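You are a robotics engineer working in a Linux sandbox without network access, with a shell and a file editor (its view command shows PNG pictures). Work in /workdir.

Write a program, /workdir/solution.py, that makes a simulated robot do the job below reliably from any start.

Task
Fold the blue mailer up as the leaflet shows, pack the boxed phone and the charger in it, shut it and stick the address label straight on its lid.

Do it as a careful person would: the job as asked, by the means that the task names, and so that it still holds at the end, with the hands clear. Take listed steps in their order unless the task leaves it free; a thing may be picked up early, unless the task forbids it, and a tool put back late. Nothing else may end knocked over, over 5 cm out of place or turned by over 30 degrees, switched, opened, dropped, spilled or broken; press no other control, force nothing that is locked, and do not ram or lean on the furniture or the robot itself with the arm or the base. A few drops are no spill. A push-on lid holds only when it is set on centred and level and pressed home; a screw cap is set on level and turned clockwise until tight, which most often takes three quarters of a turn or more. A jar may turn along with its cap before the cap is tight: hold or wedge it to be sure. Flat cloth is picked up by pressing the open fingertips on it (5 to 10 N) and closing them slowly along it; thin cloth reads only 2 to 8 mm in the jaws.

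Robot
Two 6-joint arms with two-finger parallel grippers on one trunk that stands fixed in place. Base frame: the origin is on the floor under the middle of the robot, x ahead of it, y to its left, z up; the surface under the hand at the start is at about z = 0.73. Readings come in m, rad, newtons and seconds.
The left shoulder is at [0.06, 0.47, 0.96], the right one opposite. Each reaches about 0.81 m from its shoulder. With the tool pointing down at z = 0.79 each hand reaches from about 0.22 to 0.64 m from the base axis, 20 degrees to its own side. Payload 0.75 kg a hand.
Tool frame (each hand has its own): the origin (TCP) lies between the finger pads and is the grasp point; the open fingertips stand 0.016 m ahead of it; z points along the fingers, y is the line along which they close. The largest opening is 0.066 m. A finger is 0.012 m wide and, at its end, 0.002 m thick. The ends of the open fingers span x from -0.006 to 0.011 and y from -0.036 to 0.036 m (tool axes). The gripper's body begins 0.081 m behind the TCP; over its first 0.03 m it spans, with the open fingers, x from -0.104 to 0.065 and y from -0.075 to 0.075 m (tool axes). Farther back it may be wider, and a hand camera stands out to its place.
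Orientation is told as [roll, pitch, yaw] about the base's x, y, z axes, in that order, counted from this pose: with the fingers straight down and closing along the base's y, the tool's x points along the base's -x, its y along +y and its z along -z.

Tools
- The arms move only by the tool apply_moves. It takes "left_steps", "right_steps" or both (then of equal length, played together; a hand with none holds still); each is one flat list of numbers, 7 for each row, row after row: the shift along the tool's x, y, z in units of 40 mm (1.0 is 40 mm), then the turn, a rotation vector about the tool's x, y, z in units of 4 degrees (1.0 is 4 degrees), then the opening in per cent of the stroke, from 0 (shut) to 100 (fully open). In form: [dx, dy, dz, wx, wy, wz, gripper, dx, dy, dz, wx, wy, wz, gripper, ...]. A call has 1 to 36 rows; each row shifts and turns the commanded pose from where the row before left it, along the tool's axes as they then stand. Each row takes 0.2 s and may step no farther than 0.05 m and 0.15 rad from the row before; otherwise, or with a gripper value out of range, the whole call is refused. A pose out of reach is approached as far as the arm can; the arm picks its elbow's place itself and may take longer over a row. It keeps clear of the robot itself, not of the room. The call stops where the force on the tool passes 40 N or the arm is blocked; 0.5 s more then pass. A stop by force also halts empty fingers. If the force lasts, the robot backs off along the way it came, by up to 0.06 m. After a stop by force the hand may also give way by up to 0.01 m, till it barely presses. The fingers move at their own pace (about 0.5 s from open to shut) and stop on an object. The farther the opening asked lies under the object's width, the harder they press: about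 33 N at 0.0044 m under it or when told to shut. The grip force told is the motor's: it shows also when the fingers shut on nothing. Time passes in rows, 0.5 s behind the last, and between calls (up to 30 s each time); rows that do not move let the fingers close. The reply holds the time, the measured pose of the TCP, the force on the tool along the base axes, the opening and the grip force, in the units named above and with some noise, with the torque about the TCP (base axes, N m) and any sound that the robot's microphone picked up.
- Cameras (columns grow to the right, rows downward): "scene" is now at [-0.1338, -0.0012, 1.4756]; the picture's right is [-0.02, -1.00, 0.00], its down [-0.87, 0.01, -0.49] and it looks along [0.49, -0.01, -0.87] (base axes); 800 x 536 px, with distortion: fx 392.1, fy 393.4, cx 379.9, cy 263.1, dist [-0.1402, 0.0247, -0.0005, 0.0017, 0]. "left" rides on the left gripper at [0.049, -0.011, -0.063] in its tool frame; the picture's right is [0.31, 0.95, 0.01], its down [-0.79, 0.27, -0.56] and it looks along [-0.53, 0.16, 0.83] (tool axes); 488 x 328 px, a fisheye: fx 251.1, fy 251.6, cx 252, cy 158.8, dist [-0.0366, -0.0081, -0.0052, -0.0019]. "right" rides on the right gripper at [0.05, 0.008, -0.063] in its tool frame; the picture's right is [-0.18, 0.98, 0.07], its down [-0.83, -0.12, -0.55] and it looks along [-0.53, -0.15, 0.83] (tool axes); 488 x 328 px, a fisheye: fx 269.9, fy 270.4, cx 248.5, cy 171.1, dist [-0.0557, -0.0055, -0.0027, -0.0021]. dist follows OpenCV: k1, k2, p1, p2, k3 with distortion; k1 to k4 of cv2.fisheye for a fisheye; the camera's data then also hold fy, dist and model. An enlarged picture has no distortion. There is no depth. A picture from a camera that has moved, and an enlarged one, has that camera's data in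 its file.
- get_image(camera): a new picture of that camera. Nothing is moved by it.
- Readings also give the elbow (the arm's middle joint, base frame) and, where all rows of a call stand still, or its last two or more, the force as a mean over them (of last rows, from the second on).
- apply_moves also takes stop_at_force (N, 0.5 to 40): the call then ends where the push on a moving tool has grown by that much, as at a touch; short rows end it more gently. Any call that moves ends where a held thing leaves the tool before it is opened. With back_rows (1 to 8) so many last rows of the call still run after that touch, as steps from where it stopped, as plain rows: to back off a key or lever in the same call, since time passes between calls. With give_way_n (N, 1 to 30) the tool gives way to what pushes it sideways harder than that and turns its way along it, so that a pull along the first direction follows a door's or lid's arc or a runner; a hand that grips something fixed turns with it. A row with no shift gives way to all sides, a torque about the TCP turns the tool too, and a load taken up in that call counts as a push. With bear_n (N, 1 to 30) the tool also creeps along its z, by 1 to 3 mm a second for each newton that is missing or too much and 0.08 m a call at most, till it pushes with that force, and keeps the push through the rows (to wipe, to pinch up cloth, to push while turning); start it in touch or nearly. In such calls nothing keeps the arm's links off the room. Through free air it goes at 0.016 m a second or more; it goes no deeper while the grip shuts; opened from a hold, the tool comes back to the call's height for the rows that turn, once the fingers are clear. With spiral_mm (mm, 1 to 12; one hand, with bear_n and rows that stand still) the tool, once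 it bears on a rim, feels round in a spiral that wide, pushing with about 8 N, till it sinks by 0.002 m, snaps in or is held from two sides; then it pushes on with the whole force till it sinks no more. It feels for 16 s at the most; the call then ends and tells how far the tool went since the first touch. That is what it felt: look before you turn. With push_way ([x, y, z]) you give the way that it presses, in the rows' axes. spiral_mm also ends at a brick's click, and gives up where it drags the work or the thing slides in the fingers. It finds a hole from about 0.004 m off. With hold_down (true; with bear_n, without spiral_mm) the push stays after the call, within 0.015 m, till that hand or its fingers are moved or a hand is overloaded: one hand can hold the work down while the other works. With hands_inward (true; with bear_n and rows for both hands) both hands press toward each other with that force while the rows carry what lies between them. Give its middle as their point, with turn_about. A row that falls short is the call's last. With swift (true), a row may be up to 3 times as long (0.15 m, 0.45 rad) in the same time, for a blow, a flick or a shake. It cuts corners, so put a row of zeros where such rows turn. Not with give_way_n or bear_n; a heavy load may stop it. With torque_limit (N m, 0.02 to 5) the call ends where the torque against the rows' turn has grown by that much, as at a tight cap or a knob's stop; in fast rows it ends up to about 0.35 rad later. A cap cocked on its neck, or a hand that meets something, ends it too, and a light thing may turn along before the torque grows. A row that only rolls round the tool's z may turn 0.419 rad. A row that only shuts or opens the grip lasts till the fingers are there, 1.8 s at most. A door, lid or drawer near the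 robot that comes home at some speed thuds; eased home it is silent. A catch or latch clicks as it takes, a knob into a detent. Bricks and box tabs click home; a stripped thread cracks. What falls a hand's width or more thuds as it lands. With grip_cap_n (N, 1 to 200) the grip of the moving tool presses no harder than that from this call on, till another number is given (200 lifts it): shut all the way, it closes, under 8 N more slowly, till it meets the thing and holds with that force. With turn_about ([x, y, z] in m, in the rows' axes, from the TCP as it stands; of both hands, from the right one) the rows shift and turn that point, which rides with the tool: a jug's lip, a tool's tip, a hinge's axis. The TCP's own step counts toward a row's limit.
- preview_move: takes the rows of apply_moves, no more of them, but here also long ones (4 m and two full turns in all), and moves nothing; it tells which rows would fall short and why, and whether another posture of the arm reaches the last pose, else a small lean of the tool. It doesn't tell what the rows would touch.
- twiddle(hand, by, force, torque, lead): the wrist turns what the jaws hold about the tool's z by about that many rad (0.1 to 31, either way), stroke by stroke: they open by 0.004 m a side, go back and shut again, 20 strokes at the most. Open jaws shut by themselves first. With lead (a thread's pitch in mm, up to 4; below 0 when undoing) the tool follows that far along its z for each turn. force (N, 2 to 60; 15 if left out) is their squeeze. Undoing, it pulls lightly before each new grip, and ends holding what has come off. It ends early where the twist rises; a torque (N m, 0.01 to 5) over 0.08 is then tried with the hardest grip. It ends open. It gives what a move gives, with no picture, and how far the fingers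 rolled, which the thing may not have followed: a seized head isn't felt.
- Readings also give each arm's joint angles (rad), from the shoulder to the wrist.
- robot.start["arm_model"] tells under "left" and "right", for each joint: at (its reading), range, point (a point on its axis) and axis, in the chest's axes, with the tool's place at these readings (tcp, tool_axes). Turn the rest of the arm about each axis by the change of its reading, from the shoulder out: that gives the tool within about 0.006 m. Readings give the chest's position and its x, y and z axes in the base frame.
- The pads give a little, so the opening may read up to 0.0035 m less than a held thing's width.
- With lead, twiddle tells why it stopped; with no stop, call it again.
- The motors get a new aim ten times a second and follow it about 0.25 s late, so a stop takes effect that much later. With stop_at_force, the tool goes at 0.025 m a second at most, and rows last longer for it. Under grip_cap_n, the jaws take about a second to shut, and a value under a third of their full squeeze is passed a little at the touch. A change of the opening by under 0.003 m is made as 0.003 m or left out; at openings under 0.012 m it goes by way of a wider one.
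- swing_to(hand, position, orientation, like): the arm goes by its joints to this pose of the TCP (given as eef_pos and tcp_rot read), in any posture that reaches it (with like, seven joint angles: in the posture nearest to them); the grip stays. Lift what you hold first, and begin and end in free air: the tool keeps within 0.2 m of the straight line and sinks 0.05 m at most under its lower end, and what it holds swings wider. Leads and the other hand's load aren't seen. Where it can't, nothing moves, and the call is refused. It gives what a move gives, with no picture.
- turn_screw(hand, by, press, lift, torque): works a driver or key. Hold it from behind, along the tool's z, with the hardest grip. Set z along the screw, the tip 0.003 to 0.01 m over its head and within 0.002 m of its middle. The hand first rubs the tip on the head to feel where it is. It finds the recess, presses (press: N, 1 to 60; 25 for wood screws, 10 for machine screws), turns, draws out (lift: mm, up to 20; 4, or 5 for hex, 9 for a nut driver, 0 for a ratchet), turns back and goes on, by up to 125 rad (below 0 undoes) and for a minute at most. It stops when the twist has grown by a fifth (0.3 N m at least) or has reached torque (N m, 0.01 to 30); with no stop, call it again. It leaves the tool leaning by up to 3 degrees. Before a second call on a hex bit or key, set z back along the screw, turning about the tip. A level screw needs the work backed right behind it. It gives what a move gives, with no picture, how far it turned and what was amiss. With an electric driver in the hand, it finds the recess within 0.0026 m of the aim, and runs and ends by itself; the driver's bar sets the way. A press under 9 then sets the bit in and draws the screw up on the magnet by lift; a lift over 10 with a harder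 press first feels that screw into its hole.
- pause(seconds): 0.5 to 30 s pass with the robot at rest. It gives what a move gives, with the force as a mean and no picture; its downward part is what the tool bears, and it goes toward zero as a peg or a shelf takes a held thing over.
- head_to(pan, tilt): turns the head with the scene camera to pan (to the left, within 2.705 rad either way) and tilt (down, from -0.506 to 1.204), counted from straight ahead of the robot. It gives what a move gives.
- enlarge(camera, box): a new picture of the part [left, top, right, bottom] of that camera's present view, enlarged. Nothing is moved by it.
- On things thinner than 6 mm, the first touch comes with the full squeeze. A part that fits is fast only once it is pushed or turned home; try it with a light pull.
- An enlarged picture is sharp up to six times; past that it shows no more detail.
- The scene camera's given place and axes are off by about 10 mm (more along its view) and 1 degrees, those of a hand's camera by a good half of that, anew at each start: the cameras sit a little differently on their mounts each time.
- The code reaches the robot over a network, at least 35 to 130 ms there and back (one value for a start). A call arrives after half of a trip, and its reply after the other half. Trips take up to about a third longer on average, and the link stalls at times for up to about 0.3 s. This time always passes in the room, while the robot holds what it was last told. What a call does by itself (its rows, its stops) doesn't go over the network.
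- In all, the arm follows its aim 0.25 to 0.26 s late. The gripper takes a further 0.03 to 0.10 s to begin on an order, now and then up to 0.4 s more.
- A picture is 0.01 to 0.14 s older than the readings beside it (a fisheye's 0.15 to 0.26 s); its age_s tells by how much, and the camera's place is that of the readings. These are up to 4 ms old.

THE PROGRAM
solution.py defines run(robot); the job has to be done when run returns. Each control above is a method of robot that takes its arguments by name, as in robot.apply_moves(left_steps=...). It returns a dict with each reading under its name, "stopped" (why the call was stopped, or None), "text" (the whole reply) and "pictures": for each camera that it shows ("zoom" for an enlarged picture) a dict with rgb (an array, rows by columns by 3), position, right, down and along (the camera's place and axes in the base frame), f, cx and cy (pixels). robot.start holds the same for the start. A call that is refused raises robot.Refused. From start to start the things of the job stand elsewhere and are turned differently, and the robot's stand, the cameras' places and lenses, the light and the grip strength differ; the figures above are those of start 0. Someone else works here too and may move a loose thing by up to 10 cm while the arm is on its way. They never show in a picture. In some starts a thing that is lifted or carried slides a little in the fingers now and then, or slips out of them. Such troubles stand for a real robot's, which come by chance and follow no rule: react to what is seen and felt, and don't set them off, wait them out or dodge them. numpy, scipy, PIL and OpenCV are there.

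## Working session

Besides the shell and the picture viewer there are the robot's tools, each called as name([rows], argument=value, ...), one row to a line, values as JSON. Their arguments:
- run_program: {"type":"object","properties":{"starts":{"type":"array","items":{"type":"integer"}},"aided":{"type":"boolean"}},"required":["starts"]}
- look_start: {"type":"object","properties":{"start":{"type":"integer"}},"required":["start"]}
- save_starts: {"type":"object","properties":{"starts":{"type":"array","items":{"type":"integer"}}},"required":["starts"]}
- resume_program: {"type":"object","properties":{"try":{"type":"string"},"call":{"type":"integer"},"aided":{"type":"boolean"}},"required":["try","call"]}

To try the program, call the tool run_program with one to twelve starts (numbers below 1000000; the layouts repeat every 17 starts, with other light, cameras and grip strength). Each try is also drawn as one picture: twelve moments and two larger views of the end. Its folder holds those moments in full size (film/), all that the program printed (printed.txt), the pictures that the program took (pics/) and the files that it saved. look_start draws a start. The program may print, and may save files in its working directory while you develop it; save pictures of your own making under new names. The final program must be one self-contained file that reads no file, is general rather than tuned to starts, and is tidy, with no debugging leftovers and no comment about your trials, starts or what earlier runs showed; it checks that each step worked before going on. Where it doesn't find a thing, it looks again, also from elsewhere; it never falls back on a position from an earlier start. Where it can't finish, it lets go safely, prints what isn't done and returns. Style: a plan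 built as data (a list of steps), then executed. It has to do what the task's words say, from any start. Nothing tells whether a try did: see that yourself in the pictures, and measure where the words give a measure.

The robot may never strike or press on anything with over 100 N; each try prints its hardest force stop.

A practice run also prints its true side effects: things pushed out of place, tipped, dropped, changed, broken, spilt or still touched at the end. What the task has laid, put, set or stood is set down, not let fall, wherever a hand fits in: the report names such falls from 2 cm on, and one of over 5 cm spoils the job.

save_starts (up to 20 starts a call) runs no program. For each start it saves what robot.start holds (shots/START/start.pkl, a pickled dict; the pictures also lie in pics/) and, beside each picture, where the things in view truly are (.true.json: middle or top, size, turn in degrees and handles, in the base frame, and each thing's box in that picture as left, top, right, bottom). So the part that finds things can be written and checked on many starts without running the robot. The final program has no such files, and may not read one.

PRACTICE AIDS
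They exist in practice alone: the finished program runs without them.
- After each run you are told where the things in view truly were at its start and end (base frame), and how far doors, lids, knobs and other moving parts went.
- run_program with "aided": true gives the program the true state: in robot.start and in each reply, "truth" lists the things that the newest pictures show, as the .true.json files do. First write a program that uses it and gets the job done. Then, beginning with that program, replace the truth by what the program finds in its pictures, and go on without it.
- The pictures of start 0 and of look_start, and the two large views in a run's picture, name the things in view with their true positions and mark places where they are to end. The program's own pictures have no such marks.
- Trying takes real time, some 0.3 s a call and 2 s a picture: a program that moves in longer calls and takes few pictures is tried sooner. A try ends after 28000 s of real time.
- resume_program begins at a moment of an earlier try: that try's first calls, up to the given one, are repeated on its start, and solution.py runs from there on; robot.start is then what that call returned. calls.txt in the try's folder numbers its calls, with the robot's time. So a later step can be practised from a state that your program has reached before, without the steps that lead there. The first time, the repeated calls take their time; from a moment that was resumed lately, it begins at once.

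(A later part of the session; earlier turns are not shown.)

View /workdir/pics/m.png

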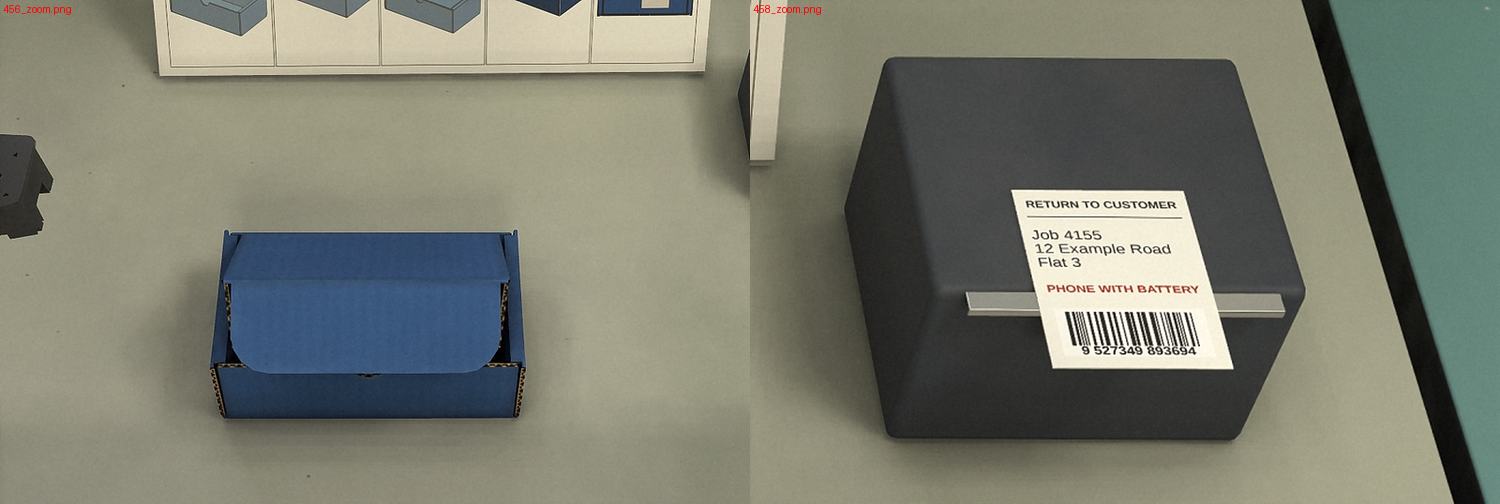

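```bash
cd /workdir && ls && wc -l src/*.py exp/*.py
```

```text
__pycache__
build.sh
dry.py
exp
fit1.py
fit2.py
fit3.py
fit4.py
fit5.py
fit6.py
fit7.py
fit8.py
geo0.py
geo1.py
last.sh
lib.py
mkout.py
mont.py
opt.py
pics
runs
shots
show.sh
solution.py
src
start0
t1.py
top.py
  123 src/a_base.py
   61 src/b_cam.py
  203 src/c_arms.py
  146 src/d_blank.py
   42 src/e_panels.py
  124 src/g_job.py
   44 exp/blank.py
   16 exp/cal.py
  104 exp/dev.py
   31 exp/e1.py
   21 exp/e10.py
   23 exp/e11.py
   21 exp/e12.py
   20 exp/e13.py
   19 exp/e14.py
   13 exp/e15.py
   17 exp/e16.py
   34 exp/e17.py
   33 exp/e18.py
   32 exp/e19.py
   29 exp/e2.py
   11 exp/e20.py
    8 exp/e21.py
   12 exp/e22.py
   10 exp/e23.py
   20 exp/e24.py
   21 exp/e25.py
   18 exp/e26.py
   16 exp/e27.py
   24 exp/e28.py
   15 exp/e29.py
   31 exp/e3.py
   30 exp/e4.py
   32 exp/e5.py
   18 exp/e6.py
   35 exp/e7.py
   23 exp/e8.py
   27 exp/e9.py
   25 exp/geo.py
   28 exp/raw.py
  103 exp/s1.py
 1663 total
```

```bash
cd /workdir && cat src/a_base.py src/b_cam.py src/c_arms.py
```

```text
import re

import numpy as np
import cv2
from scipy.optimize import least_squares
from scipy.spatial.transform import Rotation

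HANDS = ("left", "right")
SIDE = {"left": 1.0, "right": -1.0}
DOWN = np.diag([-1.0, 1.0, -1.0])
EX, EY, EZ = np.eye(3)
TIP = 0.016
STROKE = 0.066


def unit(v):
    v = np.asarray(v, float)
    return v / np.linalg.norm(v)


def wrap(angle):
    return (angle + np.pi) % (2 * np.pi) - np.pi


def rotv(v):
    return cv2.Rodrigues(np.asarray(v, float))[0]


def turn(axis, degrees):
    return rotv(unit(axis) * np.radians(degrees))


def logv(R):
    return Rotation.from_matrix(R).as_rotvec()


def pose(R=np.eye(3), p=(0, 0, 0)):
    T = np.eye(4)
    T[:3, :3], T[:3, 3] = R, p
    return T


def inv(T):
    return pose(T[:3, :3].T, -T[:3, :3].T @ T[:3, 3])


def apply(T, points):
    return np.asarray(points, float) @ T[:3, :3].T + T[:3, 3]


def twist(x):
    return pose(rotv(x[3:6]), x[:3])


def blend(A, B, s):
    return pose(A[:3, :3] @ rotv(s * logv(A[:3, :3].T @ B[:3, :3])), A[:3, 3] + s * (B[:3, 3] - A[:3, 3]))


def rot_y(a):
    c, s = np.cos(a), np.sin(a)
    return np.array([[c, 0, s], [0, 1, 0], [-s, 0, c]])


def rot_z(a):
    c, s = np.cos(a), np.sin(a)
    return np.array([[c, -s, 0], [s, c, 0], [0, 0, 1]])


UPPER = np.array([0.0596, 0.0, 0.3])
FORE, HAND_LENGTH = 0.3, 0.1997
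LIMITS = np.array([[-3.05, 3.05], [-1.81, 1.22], [0.035, 3.1], [-3.05, 3.05], [0.2, 2.19], [-3.05, 3.05]])


def shoulder(hand):
    return np.array([0.06, 0.47 * SIDE[hand], 0.96])


def forward(hand, q):
    """Pose of the TCP, and each joint's point and axis."""
    s = SIDE[hand]
    R1 = rot_z(-s * q[0])
    R2 = R1 @ rot_y(q[1])
    R3 = R2 @ rot_y(q[2])
    R4 = R3 @ rot_z(-s * q[3])
    R5 = R4 @ rot_y(q[4])
    R6 = R5 @ rot_z(-s * q[5])
    base = shoulder(hand)
    elbow = base + R2 @ UPPER
    wrist = elbow + R3[:, 2] * FORE
    points = np.array([base, base, elbow, wrist, wrist, wrist])
    axes = np.array([-s * EZ, R1[:, 1], R1[:, 1], -s * R3[:, 2], R4[:, 1], -s * R5[:, 2]])
    return pose(R6, wrist + R6[:, 2] * HAND_LENGTH), points, axes


def inverse(hand, T):
    """Joint angles for a TCP pose, with the elbow up and the wrist bent down; None if out of reach."""
    s = SIDE[hand]
    w = T[:3, 3] - T[:3, 2] * HAND_LENGTH - shoulder(hand)
    a, d = np.linalg.norm(UPPER), np.linalg.norm(w)
    if d > a + FORE - 1e-4:
        return None
    bend = np.arctan2(UPPER[0], UPPER[2])
    azimuth = np.arctan2(w[1], w[0])
    q1 = np.arctan2(np.hypot(w[0], w[1]), w[2]) - np.arccos((a * a + d * d - FORE ** 2) / (2 * a * d)) - bend
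    q2 = np.pi - np.arccos((a * a + FORE ** 2 - d * d) / (2 * a * FORE)) + bend
    M = (rot_z(azimuth) @ rot_y(q1 + q2)).T @ T[:3, :3]
    return np.array([-s * azimuth, q1, q2, -s * np.arctan2(M[1, 2], M[0, 2]),
                     np.arccos(np.clip(M[2, 2], -1, 1)), -s * np.arctan2(M[2, 1], -M[2, 0])])


def read_pose(reply, hand):
    return pose(Rotation.from_euler("xyz", reply[hand + "_tcp_rot"]).as_matrix() @ DOWN, reply[hand + "_eef_pos"])


def read_joints(reply, hand):
    return np.delete(reply[hand + "_joint angles"], 2)


def aim(z, x):
    """Tool axes with the fingers along z and the tool's x as near to x as can be."""
    z = unit(z)
    y = unit(np.cross(z, x))
    return np.column_stack([np.cross(y, z), y, z])


class View:
    """One picture with its lens; T is the camera's pose (right, down, along)."""

    def __init__(self, picture):
        self.rgb = np.asarray(picture["rgb"], np.float32)
        axes = np.column_stack([picture[k] for k in ("right", "down", "along")])
        self.T = pose(Rotation.from_matrix(axes).as_matrix(), picture["position"])
        self.f = np.array([picture["f"], picture.get("fy") or picture["f"]], float)
        self.c = np.array([picture["cx"], picture["cy"]], float)
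        self.fisheye = picture.get("model") == "fisheye"
        self.k = np.zeros(5) if picture.get("dist") is None else np.asarray(picture["dist"], float)
        self.size = np.array(self.rgb.shape[1::-1])

    def project(self, points, T=None):
        P = apply(inv(self.T if T is None else T), points)
        k = self.k
        if self.fisheye:
            r = np.hypot(P[..., 0], P[..., 1]) + 1e-12
            t = np.minimum(np.arctan2(r, P[..., 2]), 1.3)
            scale = t * (1 + t ** 2 * (k[0] + t ** 2 * (k[1] + t ** 2 * (k[2] + t ** 2 * k[3])))) / r
            return P[..., :2] * (scale * np.where(t < 1.3, 1, 3))[..., None] * self.f + self.c
        x, y = np.moveaxis(P[..., :2] / np.maximum(P[..., 2:], 1e-3), -1, 0)
        r2 = np.minimum(x * x + y * y, 2.5)
        g = 1 + r2 * (k[0] + r2 * (k[1] + r2 * k[4]))
        return np.stack([x * g + 2 * k[2] * x * y + k[3] * (r2 + 2 * x * x),
                         y * g + 2 * k[3] * x * y + k[2] * (r2 + 2 * y * y)], -1) * self.f + self.c

    def rays(self, pixels):
        """Unit rays in the camera's own axes."""
        K = np.array([[self.f[0], 0, self.c[0]], [0, self.f[1], self.c[1]], [0, 0, 1]])
        pixels = np.asarray(pixels, float).reshape(-1, 1, 2)
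        if self.fisheye:
            flat = cv2.fisheye.undistortPoints(pixels, K, self.k)
        else:
            flat = cv2.undistortPointsIter(pixels, K, self.k, None, None, (cv2.TERM_CRITERIA_COUNT, 20, 0))
        rays = np.column_stack([flat[:, 0], np.ones(len(flat))])
        return rays / np.linalg.norm(rays, axis=1, keepdims=True)

    def on_plane(self, pixels, z, T=None):
        T = self.T if T is None else T
        rays = self.rays(pixels) @ T[:3, :3].T
        return T[:3, 3] + rays * ((z - T[2, 3]) / np.minimum(rays[:, 2:], -0.02))

    def inside(self, pixels, margin=3):
        return ((pixels >= margin) & (pixels <= self.size - 1 - margin)).all(-1)


def sample(image, pixels):
    pixels = np.asarray(pixels, np.float32)
    return cv2.remap(image, pixels[..., 0], pixels[..., 1], cv2.INTER_LINEAR, borderMode=cv2.BORDER_REPLICATE)


def blueness(rgb):
    return np.minimum(rgb[..., 2] - 0.5 * (rgb[..., 0] + rgb[..., 1]), 3.0 * (rgb[..., 2] - rgb[..., 1]))


def blue_mask(rgb):
    rgb = cv2.GaussianBlur(rgb, (0, 0), 1.0)
    return blueness(rgb) > 0.24 * rgb[..., 2] + 6


class Trouble(Exception):
    pass


def gravity_load(hand, q):
    T, points, axes = forward(hand, q)
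    load = np.zeros(6)
    for mass, centre, n in ((0.8, 0.4 * points[1] + 0.6 * points[2], 2), (0.9, 0.4 * points[2] + 0.6 * points[3], 3),
                            (0.8, points[3] + 0.08 * T[:3, 2], 6)):
        arm = centre - points[:n]
        load[:n] += 9.81 * mass * (arm[:, 0] * axes[:n, 1] - arm[:, 1] * axes[:n, 0])
    return load


class Aim:
    """A true pose of the TCP, and the force (base axes) that the hand is to exert at a point of the tool."""

    def __init__(self, T, force=(0, 0, 0), at=(0, 0, TIP), opening=None):
        self.T, self.force, self.at, self.opening = T, np.array(force, float), np.array(at, float), opening

    def toward(self, other, s, change):
        mixed = attitude(self.T) + s * change
        R = rotv([*mixed[:2], 0]) @ rot_z(mixed[2]) @ DOWN
        point = (1 - s) * apply(self.T, other.at) + s * apply(other.T, other.at)
        opening = self.opening if other.opening is None else (1 - s) * self.opening + s * other.opening
        return Aim(pose(R, point - R @ other.at), (1 - s) * self.force + s * other.force, other.at, opening)


def attitude(T):
    """The hand's lean, as a level rotation vector, and its spin."""
    axis = np.cross(-EZ, T[:3, 2])
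    tilt = axis / (np.linalg.norm(axis) + 1e-12) * np.arccos(np.clip(-T[2, 2], -1, 1))
    return np.array([*tilt[:2], yaw_of(rotv(-tilt) @ T[:3, :3] @ DOWN)])


def turn_between(hand, A, B):
    """The change of attitude that leads from pose A to pose B within the range of the wrist."""
    change = attitude(B) - attitude(A)
    a, b = inverse(hand, A), inverse(hand, B)
    roll = 0 if a is None or b is None else SIDE[hand] * (b[5] - a[5])
    change[2] = roll + wrap(change[2] - roll)
    return change


class Arm:
    """What is known of one arm: its command, the errors of its encoders and camera, and its lag."""

    LAG = np.array([[0.7, -3, 0, -1.2], [-1, -9.3, 3.2, -1.4], [-2.2, -5.5, 2.3, -1],
                    [-0.8, -3.5, 6, -1.2], [-1, -5.5, -2, -2], [1, -4, 0, 0]]) / 1000
    LAG_SPREAD = np.array([[1, 1.5, 0.01, 0.01], [3, 4, 0.6, 0.5], [3, 3, 0.8, 0.6],
                           [1.5, 2, 3, 1], [1.5, 2, 3, 1], [1.5, 2, 0.01, 0.01]]) / 1000

    STIFFNESS = np.array([160.0, 190.0, 400.0, 64.0, 128.0, 20.0])

    def __init__(self, hand):
        self.hand = hand
        self.strain = np.zeros(6)
        self.offsets = np.zeros(6)
        self.mount = np.zeros(6)
        self.way = np.zeros(6)
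        self.lag = self.LAG.copy()
        self.lags_seen = []
        self.opening = STROKE
        self.command = self.goal = self.q = None
        self.adrift = True

    def lag_terms(self, q, way):
        load = gravity_load(self.hand, q)
        return np.column_stack([np.ones(6), way, load, way * np.abs(load - 0.8 * self.strain * self.STIFFNESS)])

    def learn_lag(self, reply):
        q = inverse(self.hand, read_pose(reply, self.hand))
        asked = inverse(self.hand, self.command)
        if q is None or asked is None or abs(q[4]) < 0.3:
            return
        self.lags_seen.append((self.lag_terms(self.q, self.way), q - asked))
        terms, seen = (np.array(x) for x in zip(*self.lags_seen))
        for j in range(6):
            weight = (np.abs(terms[:, j, 1]) > 0.99) / 0.003
            A = np.vstack([terms[:, j] * weight[:, None], np.diag(1 / self.LAG_SPREAD[j])])
            b = np.concatenate([seen[:, j] * weight, self.LAG[j] / self.LAG_SPREAD[j]])
            self.lag[j] = np.linalg.lstsq(A, b, rcond=None)[0]

    def reaches(self, T):
        q = inverse(self.hand, T)
        return q is not None and ((LIMITS[:, 0] < q - self.offsets) & (q - self.offsets < LIMITS[:, 1])).all()

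    def command_for(self, goal):
        """Advance to this aim and give the pose that has to be commanded for it."""
        q = inverse(self.hand, goal.T)
        _, points, axes = forward(self.hand, q)
        strain = (np.cross(apply(goal.T, goal.at) - points, goal.force) * axes).sum(1) / self.STIFFNESS
        self.way = np.clip(self.way + (q + strain - self.q - self.strain) / 0.002, -1, 1)
        self.q, self.goal, self.strain = q, goal, strain
        return forward(self.hand, q + strain - self.offsets - (self.lag_terms(q, self.way) * self.lag).sum(1))[0]


class Body:
    """Moves the hands along true poses and takes pictures with true camera poses."""

    def __init__(self, robot):
        self.robot = robot
        self.reply = robot.start
        self.arms = {hand: Arm(hand) for hand in HANDS}
        self.head_error = np.zeros(6)
        self.sounds = []

    def call(self, name, **arguments):
        self.reply = getattr(self.robot, name)(**arguments)
        return self.reply

    def joints(self, hand):
        coarse = read_joints(self.reply, hand)
        fine = inverse(hand, read_pose(self.reply, hand))
        return fine if fine is not None and np.abs(fine - coarse).max() < 0.01 else coarse

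    def where(self, hand):
        return forward(hand, self.joints(hand) + self.arms[hand].offsets)[0]

    def resync(self, hand):
        """Take up a hand's state after a stop; its command is known only roughly until its next swing."""
        arm = self.arms[hand]
        arm.q, arm.way, arm.strain = self.joints(hand) + arm.offsets, np.zeros(6), np.zeros(6)
        arm.command, arm.adrift = arm.command_for(Aim(self.where(hand))), True

    def swing(self, hand, T):
        arm = self.arms[hand]
        arm.q = self.joints(hand) + arm.offsets
        arm.command, arm.adrift = arm.command_for(Aim(T)), False
        self.call("swing_to", hand=hand, position=arm.command[:3, 3].tolist(), like=np.insert(arm.q, 2, 0).tolist(),
                  orientation=Rotation.from_matrix(arm.command[:3, :3] @ DOWN).as_euler("xyz").tolist())

    def waypoints(self, paths, step, rest):
        """The aims of all moving hands for each row."""
        starts = [Aim(a.goal.T, a.goal.force, opening=a.opening) for a in map(self.arms.get, paths)]
        for i in range(max(map(len, paths.values())) + rest):
            ends = [path[min(i, len(path) - 1)] for path in paths.values()]
            turns = [turn_between(hand, A.T, B.T) for hand, A, B in zip(paths, starts, ends)]
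            n = 1 + int(max(max(np.linalg.norm(apply(B.T, B.at) - apply(A.T, B.at)) / step,
                                np.linalg.norm(change) / min(0.135, 0.03 + 8 * step),
                                np.linalg.norm(B.force - A.force) / 6) for A, B, change in zip(starts, ends, turns)))
            paces = np.array([0.5] + [1] * (n - 1) + [0.5, 0.2] if n > 1 and step > 0.01 else [1] * n)
            for s in np.cumsum(paces) / paces.sum():
                aims = [A.toward(B, s, change) for A, B, change in zip(starts, ends, turns)]
                yield aims
            starts = aims

    def move(self, paths, step=0.03, grip=None, rest=0, carrying=False, **options):
        """Follow the aims of one or both hands."""
        arms = [self.arms[hand] for hand in paths]
        for hand, opening in (grip or {}).items():
            self.arms[hand].opening = opening
        todo = list(self.waypoints(paths, step, rest))
        for aims in todo:
            for hand, aim in zip(paths, aims):
                if not self.arms[hand].reaches(aim.T):
                    raise Trouble(f"the {hand} hand can't reach {np.round(aim.T[:3, 3], 3)} {inverse(hand, aim.T)}")
        while todo:
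            rows, counts = {arm.hand + "_steps": [] for arm in arms}, []
            for count, aims in enumerate(todo, 1):
                old = [arm.command for arm in arms]
                new = [arm.command_for(aim) for arm, aim in zip(arms, aims)]
                parts = 1 + int(max(max(np.linalg.norm(B[:3, 3] - A[:3, 3]) / 0.049,
                                        np.linalg.norm(logv(A[:3, :3].T @ B[:3, :3])) / 0.149)
                                    for A, B in zip(old, new)))
                for arm, aim, A, B in zip(arms, aims, old, new):
                    arm.opening = np.clip(aim.opening, 0, STROKE)
                    for part in range(1, parts + 1):
                        D = inv(arm.command) @ blend(A, B, part / parts)
                        arm.command = blend(A, B, part / parts)
                        rows[arm.hand + "_steps"] += [*D[:3, 3] / 0.04, *np.degrees(logv(D[:3, :3])) / 4,
                                                      100 * arm.opening / STROKE]
                counts += [count] * parts
                if len(counts) > 33:
                    break
            stopped = self.call("apply_moves", **rows, **options)["stopped"]
            if stopped:
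                for hand in HANDS:
                    self.resync(hand)
                if carrying or "held thing left" not in stopped:
                    raise Trouble(stopped.split(";")[0])
                row = re.search(r"row (\d+)", stopped)
                counts = counts[:int(row[1])] if row else counts
            todo = todo[counts[-1]:]

    def look(self, camera, box=None):
        if box is None:
            view = View(self.robot.get_image(camera=camera)["pictures"][camera])
        else:
            view = View(self.robot.enlarge(camera=camera, box=[int(v) for v in box])["pictures"]["zoom"])
        view.camera, view.told = camera, view.T
        if camera in HANDS:
            view.q, view.told = self.joints(camera), inv(read_pose(self.reply, camera)) @ view.T
        view.T = self.camera_pose(view)
        return view

    def camera_pose(self, view):
        if view.camera == "scene":
            return view.told @ twist(self.head_error)
        arm = self.arms[view.camera]
        return forward(view.camera, view.q + arm.offsets)[0] @ view.told @ twist(arm.mount)
```

```bash
cd /workdir && cat src/d_blank.py src/e_panels.py src/g_job.py
```

```text
from scipy import ndimage
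CARD = 0.003
HALF_OUTLINE = np.array([
    (-99, 0), (-100.5, 5.5), (-104.5, 9.5), (-110, 11), (-110, 90), (-108.3, 90), (-106.8, 112.3), (-92.1, 136.8),
    (-58, 136.8), (-54.7, 133), (-54.7, 91), (-53, 91), (-53, 152.3), (-49.2, 152.3), (-49, 159), (-45.9, 215.1),
    (-11, 215.1), (11, 215.1), (45.9, 215.1), (49, 159), (49.2, 152.3), (53, 152.3), (53, 91), (54.7, 91), (54.7, 133),
    (58, 136.8), (92.1, 136.8), (106.8, 112.3), (108.3, 90), (110, 90), (110, 82.5), (111.5, 82.5), (115.3, 94.6),
    (121.4, 105.4), (131.2, 115.3), (142.5, 124.3), (155.5, 131.8), (185.5, 131.8), (203.2, 82.9), (209.5, 82.9),
    (209.5, 77.7), (241.5, 77.7), (249.6, 75.5), (256.4, 70.6), (261, 63.5), (262.6, 56), (262.6, 0)]) / 1000
OUTLINE = np.vstack([HALF_OUTLINE, HALF_OUTLINE[-2:0:-1] * [1, -1]])


def outline_samples():
    points, along = [], []
    for a, b in zip(OUTLINE, np.roll(OUTLINE, -1, 0)):
        length, (x, y) = np.linalg.norm(b - a), np.abs(a + b) / 2
        if length < 0.006 or x < 0.002 or (0.052 < x < 0.056 and y < 0.125):
            continue
        n = max(1, int((length - 0.003) / 0.004))
        for s in 0.0015 + (np.arange(n) + 0.5) / n * (length - 0.003):
            points.append([*a + (b - a) * s / length, CARD])
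            along.append([*(b - a) / length, 0])
    return np.array(points), np.array(along), np.cross(EZ, along)


RIM, RIM_ALONG, RIM_OUT = outline_samples()


def outline_distance_map():
    filled = cv2.fillPoly(np.zeros((1000, 1000), np.uint8), [np.round(OUTLINE * 1000 + 500).astype(np.int32)], 1)
    filled = cv2.morphologyEx(filled, cv2.MORPH_CLOSE, np.ones((3, 3), np.uint8))
    return (ndimage.distance_transform_edt(1 - filled) - ndimage.distance_transform_edt(filled)) / 1000


OUTLINE_DISTANCE = outline_distance_map()


def flat_pose(x, y, z, yaw):
    return pose(rot_z(yaw), (x, y, z))


def yaw_of(T):
    return np.arctan2(T[1, 0], T[0, 0])


def find_blank(view, z):
    """Rough pose of the flat blank from the blue in a picture, and the share of it that was seen."""
    cell, half = 0.004, 75
    xs, ys = np.arange(-0.25, 1.05, cell), np.arange(-0.8, 0.8, cell)
    pixels = view.project(np.stack([*np.meshgrid(xs, ys), np.full((len(ys), len(xs)), z)], -1))
    blue = sample(blue_mask(view.rgb).astype(np.float32), pixels) * view.inside(pixels)
    best = (-1, None)
    for yaw in np.radians(np.arange(-180, 180, 3)):
        corners = np.round(OUTLINE @ rot_z(yaw)[:2, :2].T / cell + half).astype(np.int32)
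        shape = cv2.fillPoly(np.zeros((2 * half + 1,) * 2, np.float32), [corners], 1)
        scores = cv2.matchTemplate(blue, 2 * shape - cv2.dilate(shape, np.ones((9, 9))), cv2.TM_CCORR) / shape.sum()
        _, score, _, (i, j) = cv2.minMaxLoc(scores)
        if score > best[0]:
            best = (score, flat_pose(xs[i + half], ys[j + half], z, yaw))
    return best[1], best[0]


def rim_edges(view, T, reach):
    """Where the blank's rim really shows near where a camera at T (in the blank's frame) should see it."""
    at = view.project(RIM, T)
    tangent = view.project(RIM + 1e-4 * RIM_ALONG, T) - at
    normal = tangent[:, ::-1] * [-1, 1] / (np.linalg.norm(tangent, axis=1, keepdims=True) + 1e-12)
    normal *= np.sign((normal * (view.project(RIM + 1e-4 * RIM_OUT, T) - at)).sum(1, keepdims=True))
    steps = np.arange(-reach - 4, reach + 4.01, 0.5)
    colours = sample(view.rgb, at[:, None] + steps[:, None] * normal[:, None])
    blue = blueness(colours)
    fall = -ndimage.gaussian_filter1d(blue, 2, axis=1, order=1)
    i, k = np.arange(len(at)), fall[:, 8:-8].argmax(1) + 8
    a, b, c = fall[i, k - 1], fall[i, k], fall[i, k + 1]
    shift = steps[k] + 0.5 * np.clip(0.5 * (a - c) / (a - 2 * b + c - 1e-9), -1, 1)
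    good = (view.inside(at, 8) & (blue[i, k - 6] > 0.2 * colours[i, k - 6, 2] + 6) & (b >= np.maximum(a, c))
            & (blue[i, k + 7] < 0.5 * blue[i, k - 6]) & (colours[i, k + 8, 0] > 1.3 * colours[i, k - 6, 0] + 10))
    return RIM[good], (at + normal * shift[:, None])[good], normal[good]


def edge_errors(view, T, edges):
    points, pixels, normals = edges
    return ((view.project(points, T) - pixels) * normals).sum(1)


def match_blank(view, blank):
    """The blank's rim as this picture shows it, or None if it doesn't show enough of it."""
    T = inv(blank) @ view.T
    mask = cv2.morphologyEx(blue_mask(view.rgb).astype(np.uint8), cv2.MORPH_CLOSE, np.ones((3, 3), np.uint8))
    contours = [c[:, 0] for c in cv2.findContours(mask, cv2.RETR_EXTERNAL, cv2.CHAIN_APPROX_NONE)[0]
                if cv2.contourArea(c) > 1500]
    if not contours:
        return None
    pixels = np.vstack(contours)[::3]
    beside = cv2.dilate(view.rgb[..., 0], np.ones((9, 9), np.uint8))[pixels[:, 1], pixels[:, 0]]
    pixels = pixels[view.inside(pixels) & (beside > 1.4 * np.median(view.rgb[..., 0][mask > 0]) + 15)]
    if len(pixels) < 40:
        return None
    rays = view.rays(pixels)
    scale = [0.01] * 3 + [0.05] * 3

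    def off_outline(x):
        C = T @ twist(x)
        way = rays @ C[:3, :3].T
        far = (CARD - C[2, 3]) / np.minimum(way[:, 2], -0.05)
        hits = (C[:3, 3] + way * far[:, None]) * 1000 + 500
        off = ndimage.map_coordinates(OUTLINE_DISTANCE, [hits[:, 1], hits[:, 0]], order=1, mode="nearest")
        return np.concatenate([off / far * view.f[0] * np.sqrt(np.abs(way[:, 2])), x[:3] / 0.003, x[3:] / 0.02])

    x = np.zeros(6)
    for tolerance in (25, 10, 3, 1):
        x = least_squares(off_outline, x, loss="cauchy", f_scale=tolerance, x_scale=scale, max_nfev=25).x
    T = T @ twist(x)
    for reach in (5, 3, 2):
        edges = rim_edges(view, T, reach)
        if len(edges[0]) < 40:
            return None
        fit = least_squares(lambda x: edge_errors(view, T @ twist(x), edges), np.zeros(6), loss="cauchy",
                            f_scale=0.6, x_scale=scale, max_nfev=25)
        T = T @ twist(fit.x)
    good = np.abs(fit.fun) < 1.2
    return tuple(part[good] for part in edges) if good.mean() > 0.75 else None


def calibrate(body, sightings, blank):
    """Fit the encoders' offsets, the cameras' seats and the blank's pose to all pictures of the blank."""
    spread = np.concatenate([np.radians([0.7, 0.5, 0.6, 2.5, 1.5, 1.5]), [0.005] * 3, np.radians([0.5] * 3)] * 2
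                            + [[0.008] * 3, np.radians([0.8] * 3)])

    def take(x):
        for i, hand in enumerate(HANDS):
            body.arms[hand].offsets, body.arms[hand].mount = x[12 * i:12 * i + 6], x[12 * i + 6:12 * i + 12]
        body.head_error = x[24:30]
        return flat_pose(*x[30:])

    def errors(x):
        back = inv(take(x))
        return np.concatenate([edge_errors(view, back @ body.camera_pose(view), edges) / 2
                               for view, edges in sightings] + [x[:30] / spread])

    now = np.concatenate([part for arm in body.arms.values() for part in (arm.offsets, arm.mount)]
                         + [body.head_error, blank[:3, 3], [yaw_of(blank)]])
    fit = least_squares(errors, now, x_scale=0.01, max_nfev=15)
    return take(fit.x), 2 * np.median(np.abs(fit.fun[:-30]))


def mm(*values):
    return np.array(values, float) / 1000


def both_halves(*half):
    return [*half, *((x, -y) for x, y in half[::-1])]


def panel_table():
    """Each panel's parent, a point and the direction of its crease, and its corners, all in the flat blank."""
    table = {
        "floor": (None, (0, 0), EX, both_halves((-51.5, 93.4), (51.5, 93.4))),
        "front": ("floor", (-51.5, 0), EY, both_halves((-99, 0), (-102.2, 7.8), (-110, 11), (-110, 90), (-51.5, 90))[1:]),
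        "back": ("floor", (51.5, 0), -EY, both_halves((51.5, 90), (110, 90))),
        "lid": ("back", (110.4, 0), -EY, both_halves((110.4, 82.5), (209.5, 82.5))),
        "flap": ("lid", (209.5, 0), -EY, both_halves((209.5, 77.7), (241.5, 77.7), (249.6, 75.5), (256.4, 70.6),
                                                     (261, 63.5), (262.6, 56)))}
    ear = [(54.7, 90), (54.7, 133), (58, 136.8), (92.1, 136.8), (106.8, 112.3), (108.3, 90)]
    for side, s in SIDE.items():
        for name, parent, y, corners in (
                ("front ear", "front", 90, [(-x, y) for x, y in ear[::-1]]), ("back ear", "back", 90, ear),
                ("outer", "floor", 93.4, [(-53, 93.4), (-53, 152.3), (53, 152.3), (53, 93.4)]),
                ("top", side + " outer", 152.3, [(-49.2, 152.3), (-49, 159), (49, 159), (49.2, 152.3)]),
                ("inner", side + " top", 159, [(-49, 159), (-45.9, 215.1), (45.9, 215.1), (49, 159)]),
                ("wing", "lid", 82, [(111.5, 82), (115.3, 94.6), (121.4, 105.4), (131.2, 115.3), (142.5, 124.3),
                                     (155.5, 131.8), (185.5, 131.8), (203.5, 82)])):
            table[f"{side} {name}"] = (parent, (0, s * y), s * EX, [(x, s * y) for x, y in corners][::int(s)])
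    return {name: (parent, mm(*pivot, 1.5), axis, mm(*corners)) for name, (parent, pivot, axis, corners) in table.items()}


PANELS = panel_table()


def panel_pose(name, angles):
    """Carries points of the flat blank to where they are with the creases at these angles (degrees)."""
    parent, pivot, axis, _ = PANELS[name]
    if parent is None:
        return np.eye(4)
    R = rotv(axis * np.radians(angles.get(name, 0)))
    return panel_pose(parent, angles) @ pose(R, pivot - R @ pivot)


MIRROR = np.diag([1.0, -1.0, 1.0, 1.0])


def lean(azimuth, tilt, spin):
    """Tool axes of a hand that leans by tilt toward azimuth; spin is where its camera's side points when upright."""
    a = np.radians(azimuth)
    return turn((-np.sin(a), np.cos(a), 0), tilt) @ rot_z(np.radians(spin + 180)) @ DOWN


def tilted(back, out, spin):
    return lean(np.degrees(np.arctan2(out, back)), np.hypot(back, out), spin)


FINGER = np.array([(2 + x * (6 + 0.36 * up), y * (2 + 0.33 * up), -up)
                   for up in range(0, 61, 2) for x in (-1, 0, 1) for y in (0, 1)])


def touching(panel, angles, spot, axes, fingers, face=-1):
    """Where a fingertip stands (mm) when it is over this spot of a panel's face and the finger just touches."""
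    T = panel_pose(panel, angles)
    points = np.vstack([FINGER * [1, finger, 1] for finger in fingers]) @ axes.T @ T[:3, :3] + [*spot, 0]
    corners = np.float32(1000 * PANELS[panel][3])
    depth = max([-face * z for x, y, z in points if cv2.pointPolygonTest(corners, (x, y), False) > 0], default=0)
    return 1000 * apply(T, mm(*spot, 1.5 + face * (1.5 + depth))), -face * T[:3, 2]


class Job:
    def __init__(self, body):
        self.body = body
        self.box = None
        self.angles = {}

    def at(self, hand, tip, axes, opening=0, finger=0, force=(0, 0, 0), on=np.eye(4)):
        """An aim in the box's frame (mm), written for the left hand and mirrored for the right one."""
        point = mm(2, finger * opening / 2, 16)
        T = on @ pose(axes, mm(*tip) - axes @ point)
        force = on[:3, :3] @ force
        if hand == "right":
            T, point, force = MIRROR @ T @ MIRROR, point * [1, -1, 1], force * [1, -1, 1]
        return Aim(self.box @ T, self.box[:3, :3] @ force, point, opening / 1000)

    def go(self, hand, *aims, step=30, **options):
        return self.body.move({hand: list(aims)}, step=step / 1000, **options)

    def both(self, *makers, step=30, **options):
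        return self.body.move({hand: [make(hand) for make in makers] for hand in HANDS}, step=step / 1000, **options)

    def hold(self, hand, x, y, axes, force=26, opening=0, via=(0, 0, 60)):
        def tips(z, force=0):
            return self.at(hand, (x, y, z), axes, opening, force=(0, 0, -force))

        self.go(hand, self.at(hand, np.add((x, y, 0), via), axes, opening), tips(8))
        self.go(hand, tips(3), tips(2, force), step=4)

    def let_go(self, hand, way=(0, 0, 60)):
        T = self.body.arms[hand].goal.T
        self.go(hand, Aim(T), Aim(pose(p=self.box[:3, :3] @ (mm(*way) * [1, SIDE[hand], 1])) @ T), step=20)

    def drag(self, goal, force=10):
        def tips(z, force=0):
            return lambda hand: self.at(hand, (20, 125, z), lean(90, 5, 90), force=(0, 0, -force))

        self.both(tips(80), tips(8))
        self.both(tips(3), tips(2, force), step=4)
        paths = {}
        for hand, arm in self.body.arms.items():
            A, T = arm.goal, goal @ inv(self.box) @ arm.goal.T
            push = A.force + 0.5 * force * unit(T[:3, 3] - A.T[:3, 3])
            paths[hand] = [Aim(A.T, push, A.at), Aim(T, push, A.at), Aim(T, A.force, A.at)]
        self.box = goal
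        self.body.move(paths, step=0.008)
        self.both(tips(3), tips(80), step=20)

    def prise(self, hand, edge, azimuth, sway, spin, top, gap=5):
        """Pin the card behind a crease with one finger, and tip the panel's edge up with the other."""
        out = rot_z(np.radians(azimuth))[:, 0]
        crease, pin = np.cross(out, EZ), np.array([*edge, 0.0]) - (66 - gap) * out
        axes = turn(crease, -3) @ lean(azimuth + 90, sway, spin)

        def jaws(angle, z, force=0, span=66, shut=False):
            aim = self.at(hand, pin + z * EZ, turn(crease, angle) @ axes, span, -np.sign(axes[:, 1] @ out), (0, 0, -force))
            aim.opening *= not shut
            return aim

        span = 63 - gap
        self.go(hand, jaws(0, 60), jaws(0, 9))
        self.go(hand, jaws(0, 3), jaws(0, 2, 14), step=4)
        self.go(hand, jaws(0, 2, 14, span, True), grip={hand: 0}, grip_cap_n=7, rest=5)
        self.go(hand, jaws(0, 2, 14, span, True), jaws(top, 2, 14, span, True), step=5, grip_cap_n=13)
        note(self, hand, 'prised', *self.watch)
        span = 1000 * self.body.reply[hand + "_grip_width"]
        self.go(hand, jaws(top, 3, 0, span, True), step=5)
        self.go(hand, jaws(top, 10), jaws(top, 20), grip={hand: STROKE}, step=10, grip_cap_n=200)
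        self.go(hand, jaws(0, 70))

    def on_wing(self, hand, wing, back=0, lid=0, opening=0, off=0):
        return self.at(hand, (176, 110 + off, 1.5), lean(90, 90, 0), opening,
                       on=panel_pose("left wing", {"left wing": wing, "back": back, "lid": lid}))

    def clamp(self, hand, y=52, press=14):
        """Hold the box by its front wall."""
        def jaws(z, opening, force=0):
            return self.at(hand, (-52, y + 0.33 * (z - 22), z), lean(90, 18, 270), opening, force=(0, 0, -force))

        self.go(hand, jaws(85, 36), jaws(22, 24), step=20)
        self.go(hand, jaws(22, 8), jaws(22, 0), jaws(22, 0), jaws(22, 0), jaws(22, 0, press), step=5)

    def unclamp(self, hand):
        T = self.body.arms[hand].goal.T
        self.go(hand, Aim(T), Aim(T, opening=0.016), rest=2, step=5)
        self.go(hand, Aim(T @ pose(p=mm(0, 0, -80))), step=20)

    def on_flap(self, hand, back, lid=0, opening=0, off=0, press=0):
        return self.at(hand, (234 + 0.18 * off, 36 + off, 1.5), turn(EZ, -10) @ lean(90, 90, 0), opening,
                       force=(-press, 0, 0), on=panel_pose("flap", {"back": back, "lid": lid}))

    def clamp_flap(self, hand, back, press=14):
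        now = self.angles["back"], self.angles["lid"]
        self.go(hand, self.on_flap(hand, *now, 50, 65), self.on_flap(hand, *now, 50), step=20)
        self.go(hand, self.on_flap(hand, *now, 20), self.on_flap(hand, *now, 8), self.on_flap(hand, *now), rest=2)
        self.go(hand, self.on_flap(hand, *now, press=press), self.on_flap(hand, back, press=press), step=10)
        self.angles.update(back=back, lid=0)
```

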